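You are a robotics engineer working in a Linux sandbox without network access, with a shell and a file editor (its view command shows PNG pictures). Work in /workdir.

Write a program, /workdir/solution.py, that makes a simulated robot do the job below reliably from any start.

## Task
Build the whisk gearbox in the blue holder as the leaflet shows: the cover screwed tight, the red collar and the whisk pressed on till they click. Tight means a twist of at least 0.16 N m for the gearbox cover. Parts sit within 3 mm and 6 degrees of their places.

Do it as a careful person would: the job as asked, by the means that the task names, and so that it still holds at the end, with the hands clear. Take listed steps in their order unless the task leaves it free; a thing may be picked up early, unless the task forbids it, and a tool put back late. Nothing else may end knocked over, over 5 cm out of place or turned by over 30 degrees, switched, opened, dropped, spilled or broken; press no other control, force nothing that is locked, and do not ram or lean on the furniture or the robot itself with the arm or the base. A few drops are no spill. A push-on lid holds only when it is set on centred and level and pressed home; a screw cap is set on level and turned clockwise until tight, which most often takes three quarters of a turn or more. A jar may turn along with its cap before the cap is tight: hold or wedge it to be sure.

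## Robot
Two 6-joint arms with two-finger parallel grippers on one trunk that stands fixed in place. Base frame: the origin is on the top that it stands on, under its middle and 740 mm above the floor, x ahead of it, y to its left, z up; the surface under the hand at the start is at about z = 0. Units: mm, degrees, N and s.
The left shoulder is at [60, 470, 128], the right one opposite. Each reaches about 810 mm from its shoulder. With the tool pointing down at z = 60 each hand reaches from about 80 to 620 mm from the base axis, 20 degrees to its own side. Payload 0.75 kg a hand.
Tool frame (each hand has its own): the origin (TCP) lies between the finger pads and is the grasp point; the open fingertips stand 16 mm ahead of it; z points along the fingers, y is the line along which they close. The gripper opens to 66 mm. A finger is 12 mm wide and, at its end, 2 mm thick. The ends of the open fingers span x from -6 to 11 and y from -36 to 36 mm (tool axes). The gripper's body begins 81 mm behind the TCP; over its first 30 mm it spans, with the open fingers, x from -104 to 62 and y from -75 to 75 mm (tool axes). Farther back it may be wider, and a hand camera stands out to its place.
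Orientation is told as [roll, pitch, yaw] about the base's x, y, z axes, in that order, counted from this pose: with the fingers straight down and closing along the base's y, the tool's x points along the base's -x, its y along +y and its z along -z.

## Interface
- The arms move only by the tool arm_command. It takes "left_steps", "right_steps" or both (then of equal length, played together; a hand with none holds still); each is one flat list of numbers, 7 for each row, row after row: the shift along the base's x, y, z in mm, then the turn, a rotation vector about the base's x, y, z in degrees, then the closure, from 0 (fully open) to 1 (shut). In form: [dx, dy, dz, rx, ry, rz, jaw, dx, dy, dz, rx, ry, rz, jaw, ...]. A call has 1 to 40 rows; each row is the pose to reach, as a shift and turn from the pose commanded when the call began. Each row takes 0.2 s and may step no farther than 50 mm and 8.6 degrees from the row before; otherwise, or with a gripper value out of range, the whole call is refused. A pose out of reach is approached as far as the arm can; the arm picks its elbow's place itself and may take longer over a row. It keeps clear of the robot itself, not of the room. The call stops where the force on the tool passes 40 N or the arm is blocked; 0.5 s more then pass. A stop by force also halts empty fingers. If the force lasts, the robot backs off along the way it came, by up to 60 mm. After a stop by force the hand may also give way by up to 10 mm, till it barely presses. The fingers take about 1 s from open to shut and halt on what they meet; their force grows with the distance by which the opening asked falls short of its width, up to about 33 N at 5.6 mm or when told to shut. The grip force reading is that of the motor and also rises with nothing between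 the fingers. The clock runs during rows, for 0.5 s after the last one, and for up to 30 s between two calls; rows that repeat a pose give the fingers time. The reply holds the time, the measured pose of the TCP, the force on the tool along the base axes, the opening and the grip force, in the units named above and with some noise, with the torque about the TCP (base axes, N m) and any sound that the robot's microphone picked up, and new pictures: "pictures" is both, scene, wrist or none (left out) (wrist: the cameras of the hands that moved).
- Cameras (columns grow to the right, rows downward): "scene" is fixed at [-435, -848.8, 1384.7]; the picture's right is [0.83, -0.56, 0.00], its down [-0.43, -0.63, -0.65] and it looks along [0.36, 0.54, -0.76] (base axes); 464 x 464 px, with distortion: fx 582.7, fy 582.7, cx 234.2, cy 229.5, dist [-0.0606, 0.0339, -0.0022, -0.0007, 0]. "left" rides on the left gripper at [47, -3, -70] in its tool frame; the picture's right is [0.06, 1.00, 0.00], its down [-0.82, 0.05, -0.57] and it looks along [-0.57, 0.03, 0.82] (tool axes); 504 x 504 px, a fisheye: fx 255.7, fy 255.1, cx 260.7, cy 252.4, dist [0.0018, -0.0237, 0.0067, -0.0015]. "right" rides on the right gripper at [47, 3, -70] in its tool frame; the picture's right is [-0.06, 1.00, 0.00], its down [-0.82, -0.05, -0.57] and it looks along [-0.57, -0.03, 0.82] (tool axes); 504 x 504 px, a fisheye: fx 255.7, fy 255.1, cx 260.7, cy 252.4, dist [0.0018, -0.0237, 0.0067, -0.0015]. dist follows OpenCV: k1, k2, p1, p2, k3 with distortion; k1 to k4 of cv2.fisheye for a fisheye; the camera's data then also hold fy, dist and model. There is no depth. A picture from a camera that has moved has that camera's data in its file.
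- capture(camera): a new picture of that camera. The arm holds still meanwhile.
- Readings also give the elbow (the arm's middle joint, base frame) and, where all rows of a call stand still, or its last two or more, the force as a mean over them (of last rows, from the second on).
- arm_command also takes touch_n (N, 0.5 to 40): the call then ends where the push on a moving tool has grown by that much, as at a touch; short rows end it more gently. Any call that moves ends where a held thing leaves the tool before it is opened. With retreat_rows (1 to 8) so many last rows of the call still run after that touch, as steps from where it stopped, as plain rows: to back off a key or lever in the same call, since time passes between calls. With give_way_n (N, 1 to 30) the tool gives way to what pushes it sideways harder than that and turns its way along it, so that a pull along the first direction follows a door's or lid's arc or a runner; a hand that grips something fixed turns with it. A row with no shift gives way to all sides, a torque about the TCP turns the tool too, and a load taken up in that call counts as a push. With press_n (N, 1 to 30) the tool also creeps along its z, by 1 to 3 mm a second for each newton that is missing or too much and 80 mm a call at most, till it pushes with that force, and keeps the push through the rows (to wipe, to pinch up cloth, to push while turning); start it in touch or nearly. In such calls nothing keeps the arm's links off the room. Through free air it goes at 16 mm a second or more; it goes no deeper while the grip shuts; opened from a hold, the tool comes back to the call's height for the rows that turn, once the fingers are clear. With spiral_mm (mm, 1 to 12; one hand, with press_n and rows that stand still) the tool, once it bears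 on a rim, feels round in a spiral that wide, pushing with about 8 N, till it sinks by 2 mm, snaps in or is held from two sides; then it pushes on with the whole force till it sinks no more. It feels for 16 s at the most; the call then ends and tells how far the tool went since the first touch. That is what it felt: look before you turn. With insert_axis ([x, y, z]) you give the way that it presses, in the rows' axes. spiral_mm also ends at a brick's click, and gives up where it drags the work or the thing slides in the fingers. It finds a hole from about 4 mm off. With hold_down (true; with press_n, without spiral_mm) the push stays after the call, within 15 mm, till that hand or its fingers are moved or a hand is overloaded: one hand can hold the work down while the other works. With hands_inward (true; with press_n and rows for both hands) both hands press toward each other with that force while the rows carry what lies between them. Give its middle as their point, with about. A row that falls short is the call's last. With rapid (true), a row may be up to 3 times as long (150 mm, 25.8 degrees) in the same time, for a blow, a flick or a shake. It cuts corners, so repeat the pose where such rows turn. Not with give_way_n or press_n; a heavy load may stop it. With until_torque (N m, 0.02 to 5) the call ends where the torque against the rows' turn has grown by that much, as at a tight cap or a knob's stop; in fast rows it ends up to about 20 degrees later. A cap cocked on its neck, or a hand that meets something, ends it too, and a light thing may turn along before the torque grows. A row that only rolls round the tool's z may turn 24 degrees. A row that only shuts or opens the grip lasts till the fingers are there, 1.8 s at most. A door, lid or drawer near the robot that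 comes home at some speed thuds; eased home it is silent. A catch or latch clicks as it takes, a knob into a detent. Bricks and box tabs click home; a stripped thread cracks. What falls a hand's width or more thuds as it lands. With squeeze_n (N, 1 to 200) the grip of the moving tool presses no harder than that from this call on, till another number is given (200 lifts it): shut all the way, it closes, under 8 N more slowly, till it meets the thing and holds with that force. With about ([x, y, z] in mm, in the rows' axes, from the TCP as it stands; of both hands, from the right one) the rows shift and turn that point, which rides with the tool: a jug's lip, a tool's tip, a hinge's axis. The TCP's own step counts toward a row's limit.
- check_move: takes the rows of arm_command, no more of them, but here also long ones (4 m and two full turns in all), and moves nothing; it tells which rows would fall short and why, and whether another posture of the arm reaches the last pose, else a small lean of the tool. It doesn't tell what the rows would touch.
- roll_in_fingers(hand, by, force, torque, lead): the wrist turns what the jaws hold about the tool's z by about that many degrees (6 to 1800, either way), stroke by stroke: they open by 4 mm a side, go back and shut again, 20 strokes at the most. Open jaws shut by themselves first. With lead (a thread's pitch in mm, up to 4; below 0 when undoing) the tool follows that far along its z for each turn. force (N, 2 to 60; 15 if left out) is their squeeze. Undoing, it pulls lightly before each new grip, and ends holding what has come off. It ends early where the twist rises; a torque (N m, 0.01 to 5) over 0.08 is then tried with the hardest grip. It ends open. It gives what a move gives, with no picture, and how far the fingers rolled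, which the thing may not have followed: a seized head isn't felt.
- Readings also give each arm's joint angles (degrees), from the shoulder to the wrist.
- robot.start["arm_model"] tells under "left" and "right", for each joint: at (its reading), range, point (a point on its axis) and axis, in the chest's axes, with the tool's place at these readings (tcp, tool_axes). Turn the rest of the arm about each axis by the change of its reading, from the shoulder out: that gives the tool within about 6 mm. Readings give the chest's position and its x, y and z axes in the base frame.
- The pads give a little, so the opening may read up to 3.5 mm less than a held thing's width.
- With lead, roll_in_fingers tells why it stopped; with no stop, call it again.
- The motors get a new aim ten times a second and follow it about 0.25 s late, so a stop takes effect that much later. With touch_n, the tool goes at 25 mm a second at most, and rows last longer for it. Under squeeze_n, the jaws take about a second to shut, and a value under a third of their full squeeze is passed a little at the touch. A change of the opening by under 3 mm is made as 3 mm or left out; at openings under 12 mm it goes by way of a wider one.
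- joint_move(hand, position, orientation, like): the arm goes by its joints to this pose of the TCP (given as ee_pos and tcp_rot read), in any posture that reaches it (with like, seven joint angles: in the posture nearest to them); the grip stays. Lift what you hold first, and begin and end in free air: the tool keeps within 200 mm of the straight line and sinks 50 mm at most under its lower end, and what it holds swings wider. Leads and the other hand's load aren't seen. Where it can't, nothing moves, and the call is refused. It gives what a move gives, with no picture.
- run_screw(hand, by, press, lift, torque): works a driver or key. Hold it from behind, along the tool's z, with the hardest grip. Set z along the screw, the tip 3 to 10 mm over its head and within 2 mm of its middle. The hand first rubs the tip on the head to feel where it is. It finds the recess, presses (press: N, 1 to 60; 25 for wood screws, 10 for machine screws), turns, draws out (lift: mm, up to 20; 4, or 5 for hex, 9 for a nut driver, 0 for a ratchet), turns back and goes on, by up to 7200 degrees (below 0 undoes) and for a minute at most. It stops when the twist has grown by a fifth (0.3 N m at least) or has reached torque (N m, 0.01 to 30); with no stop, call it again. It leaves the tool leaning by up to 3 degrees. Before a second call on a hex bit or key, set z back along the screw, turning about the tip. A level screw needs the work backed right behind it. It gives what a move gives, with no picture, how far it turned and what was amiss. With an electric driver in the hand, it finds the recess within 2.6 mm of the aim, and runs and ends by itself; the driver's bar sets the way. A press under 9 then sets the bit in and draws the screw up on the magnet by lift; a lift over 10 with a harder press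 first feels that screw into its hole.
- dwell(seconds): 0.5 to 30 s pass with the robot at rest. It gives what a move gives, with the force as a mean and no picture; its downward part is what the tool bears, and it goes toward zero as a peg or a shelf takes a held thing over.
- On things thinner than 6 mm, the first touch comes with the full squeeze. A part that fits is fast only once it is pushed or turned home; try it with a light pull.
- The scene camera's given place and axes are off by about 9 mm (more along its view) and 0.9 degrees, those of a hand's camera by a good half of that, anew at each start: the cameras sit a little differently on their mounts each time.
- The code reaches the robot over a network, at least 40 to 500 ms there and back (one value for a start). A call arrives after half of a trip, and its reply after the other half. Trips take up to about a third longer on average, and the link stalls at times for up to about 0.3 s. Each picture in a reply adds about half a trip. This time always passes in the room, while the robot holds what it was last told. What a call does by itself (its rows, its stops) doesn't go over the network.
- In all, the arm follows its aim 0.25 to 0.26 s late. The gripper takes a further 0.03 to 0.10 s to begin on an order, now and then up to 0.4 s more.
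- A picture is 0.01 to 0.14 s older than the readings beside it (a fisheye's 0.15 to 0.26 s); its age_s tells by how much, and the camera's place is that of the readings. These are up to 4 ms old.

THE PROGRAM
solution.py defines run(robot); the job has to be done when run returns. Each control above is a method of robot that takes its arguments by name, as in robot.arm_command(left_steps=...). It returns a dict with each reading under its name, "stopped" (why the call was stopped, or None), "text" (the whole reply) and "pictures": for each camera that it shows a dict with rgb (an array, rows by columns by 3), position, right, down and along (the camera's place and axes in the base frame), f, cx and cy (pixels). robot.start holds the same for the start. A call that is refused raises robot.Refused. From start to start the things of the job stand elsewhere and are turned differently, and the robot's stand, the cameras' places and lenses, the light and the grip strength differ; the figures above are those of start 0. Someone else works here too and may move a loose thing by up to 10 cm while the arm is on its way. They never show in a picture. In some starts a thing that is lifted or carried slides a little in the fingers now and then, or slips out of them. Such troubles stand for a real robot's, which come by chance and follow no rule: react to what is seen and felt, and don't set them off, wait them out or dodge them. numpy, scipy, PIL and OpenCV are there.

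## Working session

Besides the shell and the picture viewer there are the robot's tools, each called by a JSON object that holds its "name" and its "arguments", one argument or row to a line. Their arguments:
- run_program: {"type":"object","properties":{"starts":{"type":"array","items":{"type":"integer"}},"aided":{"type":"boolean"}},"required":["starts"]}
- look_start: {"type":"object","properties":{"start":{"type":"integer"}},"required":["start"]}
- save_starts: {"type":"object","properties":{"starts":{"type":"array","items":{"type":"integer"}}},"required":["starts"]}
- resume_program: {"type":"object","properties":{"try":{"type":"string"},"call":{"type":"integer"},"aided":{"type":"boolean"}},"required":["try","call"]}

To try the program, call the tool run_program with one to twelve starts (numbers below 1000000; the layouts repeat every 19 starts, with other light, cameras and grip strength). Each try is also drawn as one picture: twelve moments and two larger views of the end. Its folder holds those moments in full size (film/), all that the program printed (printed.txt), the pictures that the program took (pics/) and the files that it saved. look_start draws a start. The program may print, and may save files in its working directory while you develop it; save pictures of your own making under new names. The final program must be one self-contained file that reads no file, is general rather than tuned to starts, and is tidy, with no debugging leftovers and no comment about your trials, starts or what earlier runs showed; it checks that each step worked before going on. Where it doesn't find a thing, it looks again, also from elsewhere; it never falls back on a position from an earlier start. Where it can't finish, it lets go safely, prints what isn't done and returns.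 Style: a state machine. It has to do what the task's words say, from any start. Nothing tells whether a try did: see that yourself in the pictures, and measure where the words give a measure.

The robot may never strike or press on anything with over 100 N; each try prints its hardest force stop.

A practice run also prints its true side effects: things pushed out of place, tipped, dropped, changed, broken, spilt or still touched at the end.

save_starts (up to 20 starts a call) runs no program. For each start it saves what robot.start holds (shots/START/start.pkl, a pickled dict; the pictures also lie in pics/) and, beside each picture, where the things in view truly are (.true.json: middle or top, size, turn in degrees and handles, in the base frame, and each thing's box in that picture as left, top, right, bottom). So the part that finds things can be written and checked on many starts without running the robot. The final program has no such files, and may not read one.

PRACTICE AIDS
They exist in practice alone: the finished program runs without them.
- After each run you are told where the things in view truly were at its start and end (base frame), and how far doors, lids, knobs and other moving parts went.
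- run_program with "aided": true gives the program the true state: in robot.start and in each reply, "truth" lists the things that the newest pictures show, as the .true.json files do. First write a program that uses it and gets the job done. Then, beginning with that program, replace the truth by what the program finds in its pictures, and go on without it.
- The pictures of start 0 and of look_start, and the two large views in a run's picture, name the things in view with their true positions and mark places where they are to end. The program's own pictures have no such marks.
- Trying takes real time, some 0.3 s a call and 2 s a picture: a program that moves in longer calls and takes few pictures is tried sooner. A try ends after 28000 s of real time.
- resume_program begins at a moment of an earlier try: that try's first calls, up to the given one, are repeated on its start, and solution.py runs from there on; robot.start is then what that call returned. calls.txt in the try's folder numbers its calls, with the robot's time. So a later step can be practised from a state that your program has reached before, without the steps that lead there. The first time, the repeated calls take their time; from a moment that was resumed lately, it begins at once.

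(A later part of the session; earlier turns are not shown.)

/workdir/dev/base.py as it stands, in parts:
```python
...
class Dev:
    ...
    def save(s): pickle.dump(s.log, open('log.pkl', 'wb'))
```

{"name": "run_program", "arguments": {
  "starts": [179,180,182,183,184,185,186,187,194,198,302],
  "aided": false
}}

```text
start 179: the program ran to its end; ended at 905 s after 353 calls; force stops 0; side effects: none; picture: runs/043_start179/film.png
truly, at the start (base frame, mm): brass pinion middle [123.0, -82.0, 9.0], turned 138.0 degrees; yellow bell gear middle [267.0, -314.0, 17.0], turned -79.0 degrees; pin deck middle [285.0, -412.0, 17.0], turned -79.0 degrees; spindle gear middle [361.0, -297.0, 24.0], turned -79.0 degrees; brass bush middle [340.0, 240.0, 9.0], turned -92.0 degrees; spindle bearing middle [337.0, 175.0, 8.0], turned -92.0 degrees; white planet gear middle [216.0, 245.0, 9.0], turned -92.0 degrees; black planet gear middle [278.0, 243.0, 9.0], turned -92.0 degrees; white planet gear middle [214.0, 180.0, 9.0], turned -92.0 degrees; black planet gear middle [275.0, 178.0, 9.0], turned -92.0 degrees; white planet gear middle [211.0, 116.0, 9.0], turned -92.0 degrees; black planet gear middle [273.0, 113.0, 9.0], turned -92.0 degrees; gearbox cover middle [379.0, -395.0, 38.0], turned -79.0 degrees; nose collar middle [335.0, 110.0, 9.0], turned -92.0 degrees; wire whisk middle [21.0, -205.0, 15.0], turned -168.0 degrees; blue gear tray middle [275.0, 178.0, 8.0], turned -92.0 degrees
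truly, at the end (base frame, mm): spindle gear middle [251.0, -89.0, 73.0], turned -79.0 degrees; gearbox cover middle [250.0, -90.0, 60.0], turned -35.0 degrees; nose collar middle [250.0, -90.0, 91.0], turned -141.0 degrees; wire whisk middle [252.0, -90.0, 151.0], turned -99.0 degrees; white gear tray middle [321.0, -355.0, 8.0], turned -79.0 degrees; blue gear tray middle [276.0, 178.0, 8.0], turned -92.0 degrees; gear base middle [250.0, -90.0, 26.0], turned -89.0 degrees; whisk block middle [375.0, -90.0, 9.0], turned -90.0 degrees; leaflet middle [600.0, -146.0, 133.0], turned -94.0 degrees
The gearbox is built.

start 180: the program ran to its end; ended at 809 s after 330 calls; force stops 0; side effects: none; picture: runs/043_start180/film.png
truly, at the start (base frame, mm): brass pinion middle [157.0, 64.0, 9.0], turned 10.0 degrees; yellow bell gear middle [159.0, -164.0, 17.0], turned -112.0 degrees; pin deck middle [122.0, -257.0, 17.0], turned -112.0 degrees; spindle gear middle [247.0, -199.0, 24.0], turned -112.0 degrees; brass bush middle [394.0, 326.0, 9.0], turned -106.0 degrees; spindle bearing middle [377.0, 264.0, 8.0], turned -106.0 degrees; white planet gear middle [275.0, 360.0, 9.0], turned -106.0 degrees; black planet gear middle [334.0, 343.0, 9.0], turned -106.0 degrees; white planet gear middle [257.0, 297.0, 9.0], turned -106.0 degrees; black planet gear middle [317.0, 280.0, 9.0], turned -106.0 degrees; white planet gear middle [240.0, 234.0, 9.0], turned -106.0 degrees; black planet gear middle [300.0, 218.0, 9.0], turned -106.0 degrees; gearbox cover middle [210.0, -292.0, 38.0], turned -112.0 degrees; nose collar middle [359.0, 201.0, 9.0], turned -106.0 degrees; wire whisk middle [401.0, 27.0, 23.0], turned -23.0 degrees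; blue gear tray middle [317.0, 280.0, 8.0], turned -106.0 degrees
truly, at the end (base frame, mm): gearbox cover middle [250.0, 10.0, 60.0], turned -112.0 degrees; nose collar middle [250.0, 10.0, 91.0], turned -152.0 degrees; wire whisk middle [250.0, 9.0, 151.0], turned 40.0 degrees; blue gear tray middle [317.0, 280.0, 8.0], turned -106.0 degrees; white gear tray middle [182.0, -227.0, 8.0], turned -112.0 degrees
The gearbox is built.

start 182: the program ran to its end; ended at 935 s after 334 calls; force stops 0; side effects: none; picture: runs/043_start182/film.png
truly, at the start (base frame, mm): brass pinion middle [108.0, -7.0, 9.0], turned -52.0 degrees; yellow bell gear middle [259.0, -161.0, 17.0], turned -91.0 degrees; pin deck middle [257.0, -261.0, 17.0], turned -91.0 degrees; spindle gear middle [354.0, -163.0, 24.0], turned -91.0 degrees; brass bush middle [350.0, 323.0, 9.0], turned -91.0 degrees; spindle bearing middle [348.0, 258.0, 8.0], turned -91.0 degrees; white planet gear middle [226.0, 326.0, 9.0], turned -91.0 degrees; black planet gear middle [288.0, 325.0, 9.0], turned -91.0 degrees; white planet gear middle [224.0, 261.0, 9.0], turned -91.0 degrees; black planet gear middle [286.0, 260.0, 9.0], turned -91.0 degrees; white planet gear middle [222.0, 196.0, 9.0], turned -91.0 degrees; black planet gear middle [284.0, 195.0, 9.0], turned -91.0 degrees; gearbox cover middle [352.0, -263.0, 38.0], turned -91.0 degrees; nose collar middle [346.0, 193.0, 9.0], turned -91.0 degrees; wire whisk middle [331.0, -32.0, 77.0], turned -97.0 degrees; white gear tray middle [303.0, -212.0, 8.0], turned -91.0 degrees
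truly, at the end (base frame, mm): gearbox cover middle [250.0, 10.0, 60.0], turned -60.0 degrees; nose collar middle [250.0, 10.0, 91.0], turned -121.0 degrees; wire whisk middle [252.0, 9.0, 151.0], turned -67.0 degrees; blue gear tray middle [286.0, 260.0, 8.0], turned -91.0 degrees; white gear tray middle [303.0, -212.0, 8.0], turned -91.0 degrees
The gearbox is built.

start 183: the program ran to its end; ended at 1092 s after 403 calls; force stops 0; side effects: none; picture: runs/043_start183/film.png
truly, at the start (base frame, mm): brass pinion middle [425.0, 264.0, 9.0], turned -111.0 degrees; yellow bell gear middle [241.0, -157.0, 17.0], turned -100.0 degrees; pin deck middle [224.0, -256.0, 17.0], turned -100.0 degrees; spindle gear middle [335.0, -173.0, 24.0], turned -100.0 degrees; brass bush middle [324.0, 387.0, 9.0], turned -82.0 degrees; spindle bearing middle [334.0, 322.0, 8.0], turned -82.0 degrees; white planet gear middle [201.0, 368.0, 9.0], turned -82.0 degrees; black planet gear middle [263.0, 378.0, 9.0], turned -82.0 degrees; white planet gear middle [211.0, 304.0, 9.0], turned -82.0 degrees; black planet gear middle [272.0, 313.0, 9.0], turned -82.0 degrees; white planet gear middle [220.0, 240.0, 9.0], turned -82.0 degrees; black planet gear middle [282.0, 249.0, 9.0], turned -82.0 degrees; gearbox cover middle [318.0, -272.0, 38.0], turned -100.0 degrees; nose collar middle [343.0, 258.0, 9.0], turned -82.0 degrees; wire whisk middle [359.0, 43.0, 23.0], turned 156.0 degrees; gear base middle [250.0, 60.0, 26.0], turned -90.0 degrees
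truly, at the end (base frame, mm): gearbox cover middle [250.0, 60.0, 60.0], turned -3.0 degrees; nose collar middle [250.0, 60.0, 91.0], turned -112.0 degrees; wire whisk middle [250.0, 58.0, 151.0], turned 46.0 degrees; blue gear tray middle [272.0, 313.0, 8.0], turned -82.0 degrees; white gear tray middle [277.0, -214.0, 8.0], turned -100.0 degrees; whisk block middle [398.0, 52.0, 9.0], turned -94.0 degrees
Trouble: the pin deck is not where it was seen
Trouble: the gearbox cover has tilted in the fingers
The gearbox is built.

start 184: the program ran to its end; ended at 902 s after 346 calls; force stops 0; side effects: none; picture: runs/043_start184/film.png
truly, at the start (base frame, mm): brass pinion middle [444.0, -14.0, 9.0], turned -167.0 degrees; yellow bell gear middle [148.0, -212.0, 17.0], turned -70.0 degrees; pin deck middle [181.0, -306.0, 17.0], turned -70.0 degrees; spindle gear middle [238.0, -180.0, 24.0], turned -70.0 degrees; brass bush middle [306.0, 318.0, 9.0], turned -109.0 degrees; spindle bearing middle [285.0, 257.0, 8.0], turned -109.0 degrees; white planet gear middle [189.0, 358.0, 9.0], turned -109.0 degrees; black planet gear middle [248.0, 338.0, 9.0], turned -109.0 degrees; white planet gear middle [168.0, 297.0, 9.0], turned -109.0 degrees; black planet gear middle [226.0, 277.0, 9.0], turned -109.0 degrees; white planet gear middle [147.0, 236.0, 9.0], turned -109.0 degrees; black planet gear middle [205.0, 215.0, 9.0], turned -109.0 degrees; gearbox cover middle [271.0, -275.0, 38.0], turned -70.0 degrees; nose collar middle [264.0, 195.0, 9.0], turned -109.0 degrees; wire whisk middle [425.0, -173.0, 15.0], turned 38.0 degrees; whisk block middle [375.0, 10.0, 9.0], turned -90.0 degrees
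truly, at the end (base frame, mm): gearbox cover middle [250.0, 10.0, 60.0], turned -42.0 degrees; nose collar middle [250.0, 10.0, 91.0], turned -139.0 degrees; wire whisk middle [249.0, 11.0, 151.0], turned -54.0 degrees; blue gear tray middle [226.0, 277.0, 8.0], turned -109.0 degrees; white gear tray middle [207.0, -244.0, 8.0], turned -70.0 degrees
Trouble: the white planet gear is not where it was seen
Trouble: the fingers shut to 0 mm on the white planet gear
The gearbox is built.

start 185: the program ran to its end; ended at 857 s after 346 calls; force stops 0; side effects: none; picture: runs/043_start185/film.png
truly, at the start (base frame, mm): brass pinion middle [179.0, 13.0, 15.0], turned 147.0 degrees; yellow bell gear middle [229.0, -245.0, 17.0], turned -90.0 degrees; pin deck middle [228.0, -345.0, 17.0], turned -90.0 degrees; spindle gear middle [324.0, -246.0, 24.0], turned -90.0 degrees; brass bush middle [356.0, 224.0, 9.0], turned -108.0 degrees; spindle bearing middle [336.0, 163.0, 8.0], turned -108.0 degrees; white planet gear middle [239.0, 263.0, 9.0], turned -108.0 degrees; black planet gear middle [297.0, 244.0, 9.0], turned -108.0 degrees; white planet gear middle [218.0, 201.0, 9.0], turned -108.0 degrees; black planet gear middle [277.0, 182.0, 9.0], turned -108.0 degrees; white planet gear middle [198.0, 140.0, 9.0], turned -108.0 degrees; black planet gear middle [257.0, 120.0, 9.0], turned -108.0 degrees; gearbox cover middle [324.0, -346.0, 38.0], turned -90.0 degrees; nose collar middle [315.0, 101.0, 9.0], turned -108.0 degrees; wire whisk middle [341.0, -44.0, 23.0], turned 51.0 degrees; white gear tray middle [274.0, -296.0, 8.0], turned -90.0 degrees
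truly, at the end (base frame, mm): spindle gear middle [200.0, -39.0, 73.0], turned -76.0 degrees; gearbox cover middle [200.0, -40.0, 60.0], turned -46.0 degrees; nose collar middle [200.0, -40.0, 91.0], turned -166.0 degrees; wire whisk middle [199.0, -38.0, 151.0], turned -44.0 degrees; white gear tray middle [274.0, -296.0, 8.0], turned -90.0 degrees; blue gear tray middle [277.0, 182.0, 8.0], turned -108.0 degrees; whisk block middle [287.0, -51.0, 9.0], turned -78.0 degrees; gear base middle [200.0, -40.0, 26.0], turned -91.0 degrees
Trouble: a place is out of reach
The gearbox is built.

start 186: the program ran to its end; ended at 1389 s after 479 calls; force stops 0; side effects: none; picture: runs/043_start186/film.png
truly, at the start (base frame, mm): brass pinion middle [143.0, -37.0, 9.0], turned 72.0 degrees; yellow bell gear middle [227.0, -240.0, 17.0], turned -98.0 degrees; pin deck middle [213.0, -339.0, 17.0], turned -98.0 degrees; spindle gear middle [321.0, -254.0, 24.0], turned -98.0 degrees; brass bush middle [238.0, 287.0, 9.0], turned -80.0 degrees; spindle bearing middle [250.0, 223.0, 8.0], turned -80.0 degrees; white planet gear middle [116.0, 265.0, 9.0], turned -80.0 degrees; black planet gear middle [177.0, 276.0, 9.0], turned -80.0 degrees; white planet gear middle [128.0, 201.0, 9.0], turned -80.0 degrees; black planet gear middle [189.0, 212.0, 9.0], turned -80.0 degrees; white planet gear middle [139.0, 137.0, 9.0], turned -80.0 degrees; black planet gear middle [200.0, 148.0, 9.0], turned -80.0 degrees; gearbox cover middle [307.0, -353.0, 38.0], turned -98.0 degrees; nose collar middle [261.0, 159.0, 9.0], turned -80.0 degrees; wire whisk middle [346.0, -93.0, 26.0], turned 8.0 degrees; whisk block middle [313.0, -38.0, 9.0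], turned -81.0 degrees
truly, at the end (base frame, mm): spindle gear middle [200.0, -41.0, 73.0], turned -80.0 degrees; gearbox cover middle [200.0, -40.0, 60.0], turned -68.0 degrees; nose collar middle [161.0, -142.0, 5.0], turned 49.0 degrees; wire whisk middle [346.0, -93.0, 26.0], turned 8.0 degrees; white gear tray middle [264.0, -300.0, 8.0], turned -97.0 degrees; blue gear tray middle [189.0, 212.0, 8.0], turned -80.0 degrees; whisk block middle [313.0, -38.0, 9.0], turned -81.0 degrees; gear base middle [200.0, -40.0, 26.0], turned -90.0 degrees
Trouble: the gearbox cover is not where it was seen
Trouble: the nose collar is not in its place
Trouble: the nose collar is not clearly to be seen anywhere
Trouble: no hand can take the nose collar
Trouble: the nose collar is not clearly to be seen anywhere
Trouble: the nose collar does not click
Trouble: the nose collar does not click
Trouble: the nose collar does not click
Trouble: the nose collar does not click
Trouble: the nose collar does not click
Not done: fasten the nose collar, set the wire whisk

start 187: the program ran to its end; ended at 849 s after 323 calls; force stops 0; side effects: none; picture: runs/043_start187/film.png
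truly, at the start (base frame, mm): brass pinion middle [361.0, 7.0, 9.0], turned -162.0 degrees; yellow bell gear middle [210.0, -307.0, 17.0], turned -74.0 degrees; pin deck middle [238.0, -403.0, 17.0], turned -74.0 degrees; spindle gear middle [301.0, -280.0, 24.0], turned -74.0 degrees; brass bush middle [292.0, 241.0, 9.0], turned -99.0 degrees; spindle bearing middle [282.0, 177.0, 8.0], turned -99.0 degrees; white planet gear middle [169.0, 261.0, 9.0], turned -99.0 degrees; black planet gear middle [230.0, 251.0, 9.0], turned -99.0 degrees; white planet gear middle [159.0, 196.0, 9.0], turned -99.0 degrees; black planet gear middle [220.0, 187.0, 9.0], turned -99.0 degrees; white planet gear middle [149.0, 132.0, 9.0], turned -99.0 degrees; black planet gear middle [210.0, 123.0, 9.0], turned -99.0 degrees; gearbox cover middle [329.0, -376.0, 38.0], turned -74.0 degrees; nose collar middle [272.0, 113.0, 9.0], turned -99.0 degrees; wire whisk middle [346.0, -132.0, 24.0], turned 138.0 degrees; blue gear tray middle [220.0, 187.0, 8.0], turned -99.0 degrees
truly, at the end (base frame, mm): pin deck middle [250.0, -89.0, 49.0], turned -92.0 degrees; spindle gear middle [250.0, -89.0, 73.0], turned -135.0 degrees; spindle bearing middle [250.0, -89.0, 79.0], turned -120.0 degrees; gearbox cover middle [250.0, -90.0, 60.0], turned -30.0 degrees; nose collar middle [250.0, -90.0, 91.0], turned -117.0 degrees; wire whisk middle [250.0, -88.0, 151.0], turned -30.0 degrees; white gear tray middle [267.0, -342.0, 8.0], turned -74.0 degrees; blue gear tray middle [220.0, 187.0, 8.0], turned -99.0 degrees; gear base middle [250.0, -90.0, 26.0], turned -92.0 degrees; whisk block middle [375.0, -90.0, 9.0], turned -90.0 degrees
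The gearbox is built.

start 194: the program ran to its end; ended at 1045 s after 390 calls; force stops 0; side effects: none; picture: runs/043_start194/film.png
truly, at the start (base frame, mm): brass pinion middle [225.0, -57.0, 9.0], turned 141.0 degrees; yellow bell gear middle [171.0, -210.0, 17.0], turned -100.0 degrees; pin deck middle [153.0, -308.0, 17.0], turned -100.0 degrees; spindle gear middle [264.0, -226.0, 24.0], turned -100.0 degrees; brass bush middle [325.0, 286.0, 9.0], turned -98.0 degrees; spindle bearing middle [316.0, 221.0, 8.0], turned -98.0 degrees; white planet gear middle [202.0, 302.0, 9.0], turned -98.0 degrees; black planet gear middle [263.0, 294.0, 9.0], turned -98.0 degrees; white planet gear middle [193.0, 238.0, 9.0], turned -98.0 degrees; black planet gear middle [254.0, 230.0, 9.0], turned -98.0 degrees; white planet gear middle [184.0, 174.0, 9.0], turned -98.0 degrees; black planet gear middle [246.0, 165.0, 9.0], turned -98.0 degrees; gearbox cover middle [247.0, -325.0, 38.0], turned -100.0 degrees; nose collar middle [307.0, 157.0, 9.0], turned -98.0 degrees; wire whisk middle [284.0, -37.0, 24.0], turned 18.0 degrees; blue gear tray middle [254.0, 230.0, 8.0], turned -98.0 degrees
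truly, at the end (base frame, mm): spindle gear middle [151.0, 11.0, 73.0], turned -179.0 degrees; spindle bearing middle [150.0, 10.0, 79.0], turned -14.0 degrees; gearbox cover middle [150.0, 10.0, 60.0], turned -152.0 degrees; nose collar middle [150.0, 10.0, 91.0], turned -7.0 degrees; wire whisk middle [150.0, 13.0, 151.0], turned -2.0 degrees; white gear tray middle [206.0, -267.0, 8.0], turned -100.0 degrees; blue gear tray middle [254.0, 230.0, 8.0], turned -98.0 degrees
Trouble: something is in the way of the hand
Trouble: something is in the way of the hand
The gearbox is built.

start 198: the program ran to its end; ended at 1356 s after 487 calls; force stops 0; side effects: none; picture: runs/043_start198/film.png
truly, at the start (base frame, mm): brass pinion middle [123.0, -82.0, 9.0], turned 138.0 degrees; yellow bell gear middle [267.0, -314.0, 17.0], turned -79.0 degrees; pin deck middle [285.0, -412.0, 17.0], turned -79.0 degrees; spindle gear middle [361.0, -297.0, 24.0], turned -79.0 degrees; brass bush middle [340.0, 240.0, 9.0], turned -92.0 degrees; spindle bearing middle [337.0, 175.0, 8.0], turned -92.0 degrees; white planet gear middle [216.0, 245.0, 9.0], turned -92.0 degrees; black planet gear middle [278.0, 243.0, 9.0], turned -92.0 degrees; white planet gear middle [214.0, 180.0, 9.0], turned -92.0 degrees; black planet gear middle [275.0, 178.0, 9.0], turned -92.0 degrees; white planet gear middle [211.0, 116.0, 9.0], turned -92.0 degrees; black planet gear middle [273.0, 113.0, 9.0], turned -92.0 degrees; gearbox cover middle [379.0, -395.0, 38.0], turned -79.0 degrees; nose collar middle [335.0, 110.0, 9.0], turned -92.0 degrees; wire whisk middle [21.0, -205.0, 15.0], turned -168.0 degrees; blue gear tray middle [275.0, 178.0, 8.0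], turned -92.0 degrees
truly, at the end (base frame, mm): spindle gear middle [251.0, -89.0, 73.0], turned -68.0 degrees; gearbox cover middle [250.0, -90.0, 60.0], turned -97.0 degrees; nose collar middle [250.0, -90.0, 91.0], turned -160.0 degrees; wire whisk middle [251.0, -89.0, 151.0], turned -94.0 degrees; white gear tray middle [321.0, -355.0, 8.0], turned -79.0 degrees; blue gear tray middle [276.0, 178.0, 8.0], turned -92.0 degrees; gear base middle [250.0, -90.0, 26.0], turned -90.0 degrees; whisk block middle [375.0, -90.0, 9.0], turned -90.0 degrees; leaflet middle [600.0, -146.0, 133.0], turned -94.0 degrees
Trouble: the black planet gear has tilted in the fingers
Trouble: the brass bush is not where it was seen
Trouble: the brass bush is not where it was seen
Trouble: the brass bush is not clearly to be seen anywhere
Trouble: the gearbox cover does not go on
Trouble: the nose collar has tilted in the fingers
The gearbox is built.

start 302: the program ran to its end; ended at 1002 s after 395 calls; force stops 0; side effects: none; picture: runs/043_start302/film.png
truly, at the start (base frame, mm): brass pinion middle [-4.0, 233.0, 9.0], turned -126.0 degrees; yellow bell gear middle [156.0, -49.0, 17.0], turned -90.0 degrees; pin deck middle [156.0, -149.0, 17.0], turned -90.0 degrees; spindle gear middle [251.0, -48.0, 24.0], turned -90.0 degrees; brass bush middle [336.0, 412.0, 9.0], turned -90.0 degrees; spindle bearing middle [336.0, 347.0, 8.0], turned -90.0 degrees; white planet gear middle [212.0, 413.0, 9.0], turned -90.0 degrees; black planet gear middle [274.0, 413.0, 9.0], turned -90.0 degrees; white planet gear middle [212.0, 348.0, 9.0], turned -90.0 degrees; black planet gear middle [274.0, 348.0, 9.0], turned -90.0 degrees; white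 planet gear middle [211.0, 283.0, 9.0], turned -90.0 degrees; black planet gear middle [273.0, 283.0, 9.0], turned -90.0 degrees; gearbox cover middle [252.0, -148.0, 38.0], turned -90.0 degrees; nose collar middle [335.0, 282.0, 9.0], turned -90.0 degrees; wire whisk middle [317.0, 74.0, 15.0], turned -8.0 degrees; blue gear tray middle [274.0, 348.0, 8.0], turned -90.0 degrees
truly, at the end (base frame, mm): gearbox cover middle [150.0, 110.0, 60.0], turned -150.0 degrees; nose collar middle [150.0, 110.0, 91.0], turned -120.0 degrees; wire whisk middle [149.0, 108.0, 151.0], turned 43.0 degrees; blue gear tray middle [273.0, 348.0, 8.0], turned -90.0 degrees; whisk block middle [265.0, 127.0, 9.0], turned -90.0 degrees; white gear tray middle [201.0, -99.0, 8.0], turned -90.0 degrees; gear base middle [150.0, 110.0, 26.0], turned -90.0 degrees; leaflet middle [527.0, 117.0, 133.0], turned -97.0 degrees
Trouble: the yellow bell gear has tilted in the fingers
Trouble: the brass bush is not where it was seen
The gearbox is built.
```

```bash
cd /workdir; cmp solution.py clean_043.py && cmp solution.py runs/043_start302/solution.py && echo same; python - <<'E'
import glob,json,numpy as np
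from PIL import Image, ImageDraw
r='runs/043_start186/'
fs=sorted(f for f in glob.glob(r+'pics/*.json') if 'true' not in f)
sel=[f for f in fs if int(f.split('/')[-1].split('_')[0])>=290][:24]
W=Image.new('RGB',(6*300,4*300))
for i,f in enumerate(sel):
    im=Image.open(f[:-4]+'png').convert('RGB').resize((300,300)); ImageDraw.Draw(im).text((5,5),f.split('/')[-1][:-5],fill='yellow'); W.paste(im,(i%6*300,i//6*300))
W.save('/tmp/m186.png')
ends=[sorted(glob.glob(f'runs/043_start{s}/film/*.png'))[-1] for s in (179,180,182,183,184,185,186,187,194,198,302)]
W=Image.new('RGB',(4*420,3*420))
for i,f in enumerate(ends):
    im=Image.open(f).convert('RGB').resize((420,420)); ImageDraw.Draw(im).text((5,5),f.split('/')[1],fill='yellow'); W.paste(im,(i%4*420,i//4*420))
W.save('/tmp/ends.png')
E
```

```text
same
```

View /tmp/m186.png

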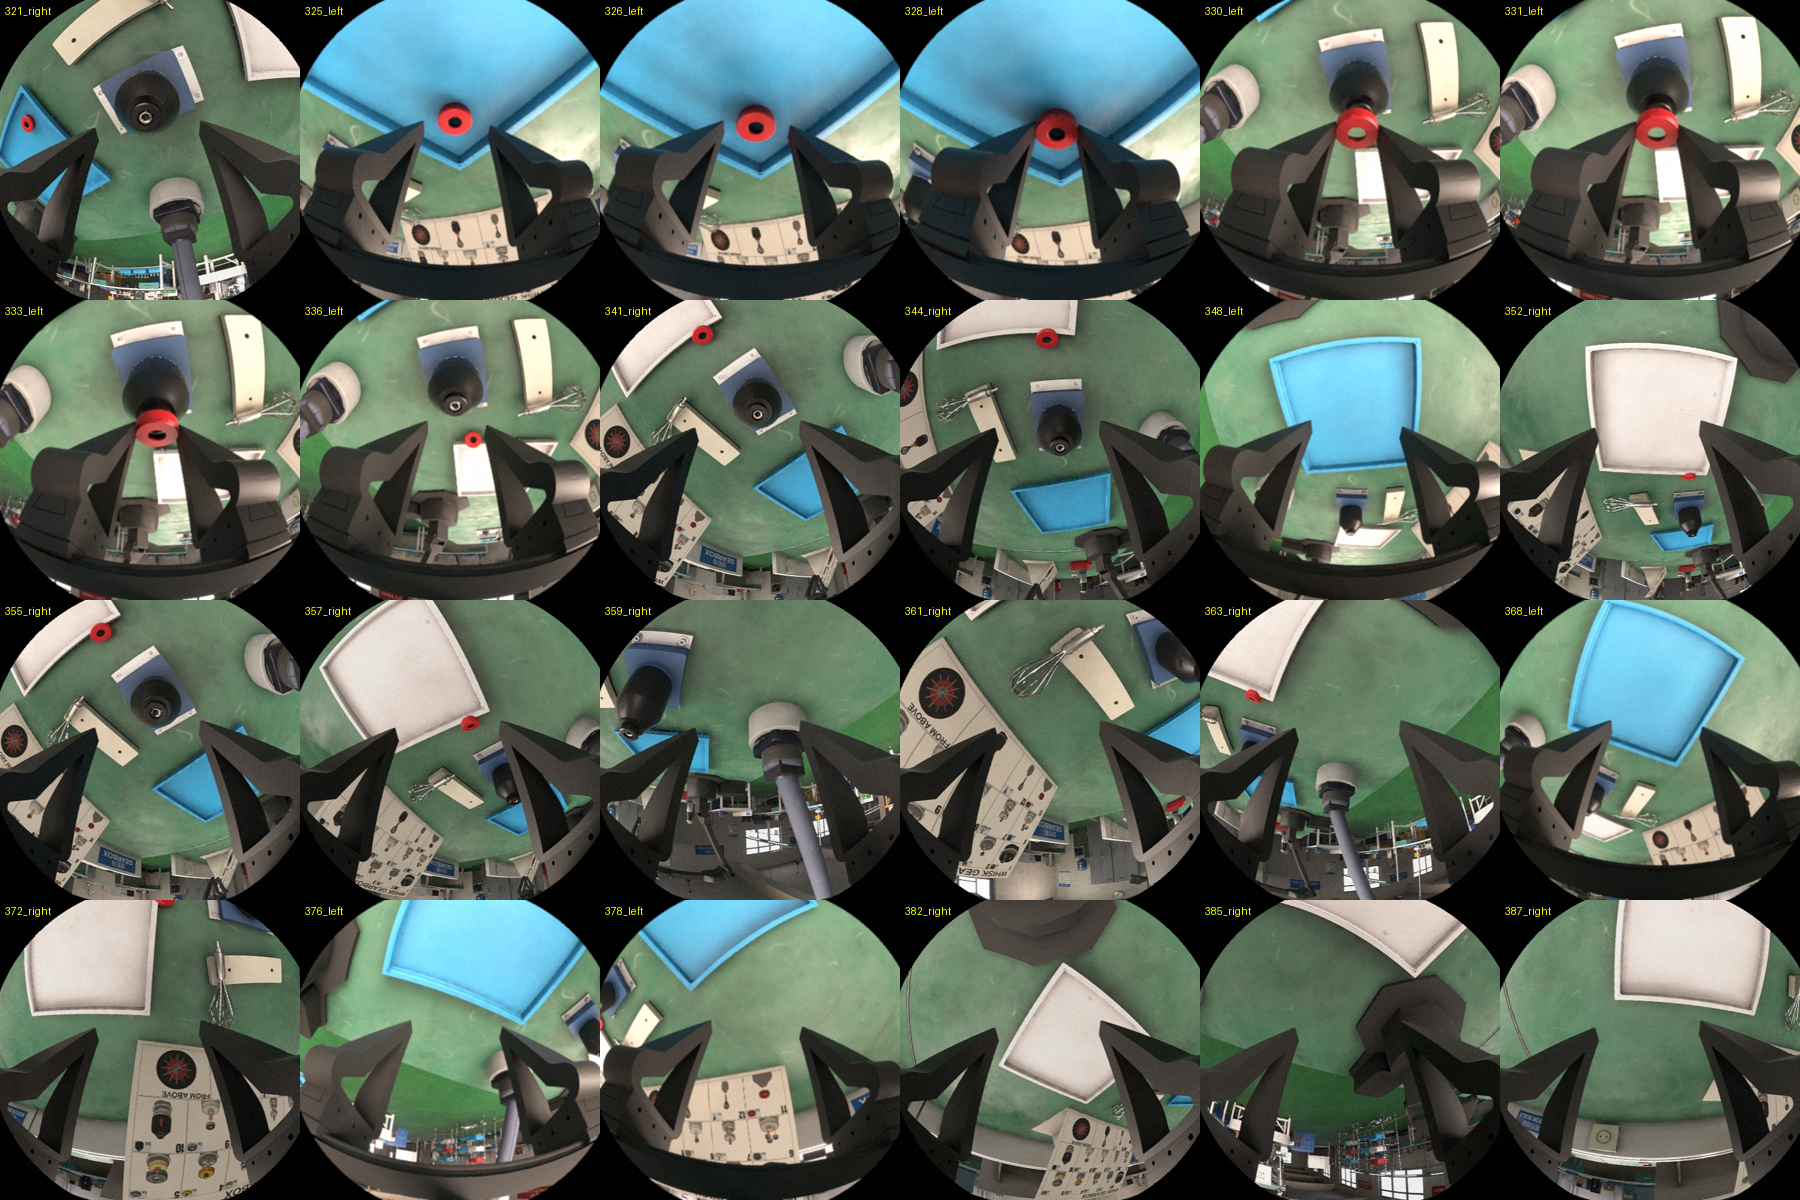

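View /tmp/ends.png

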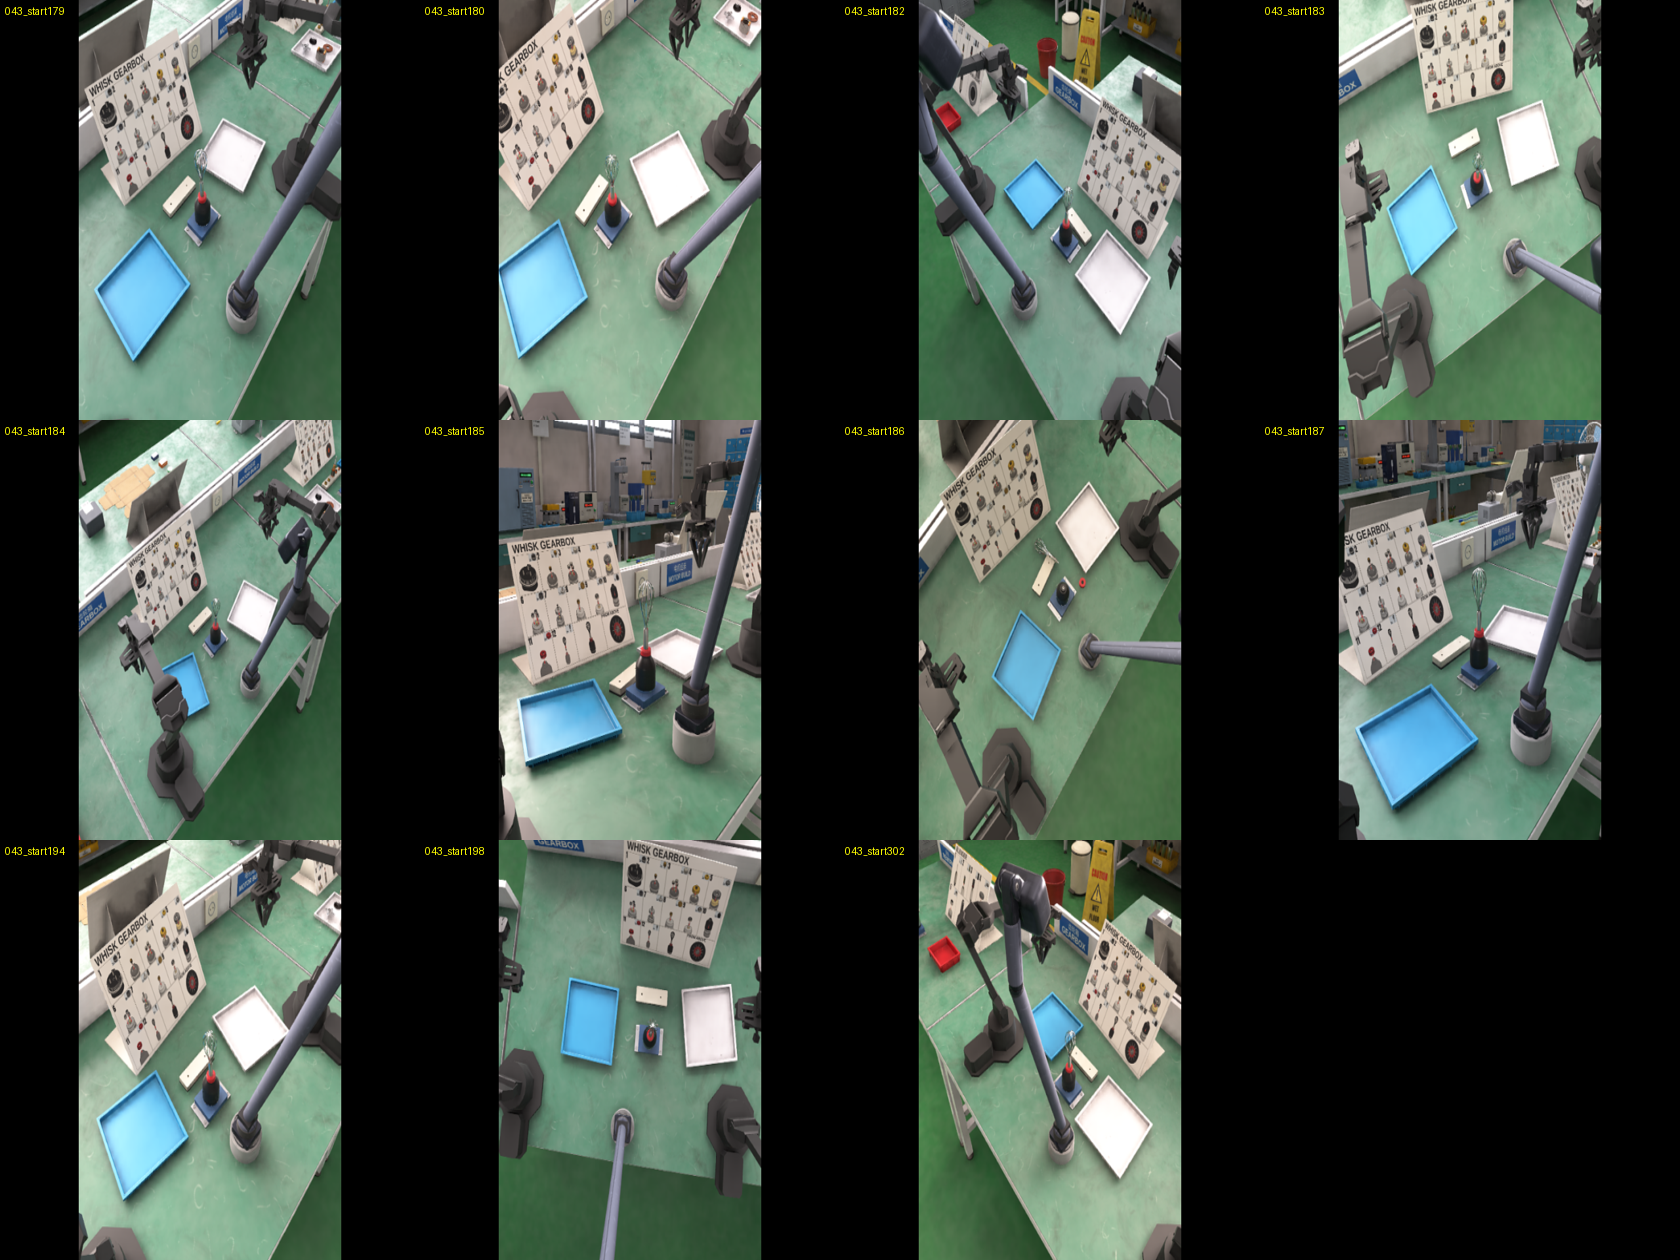

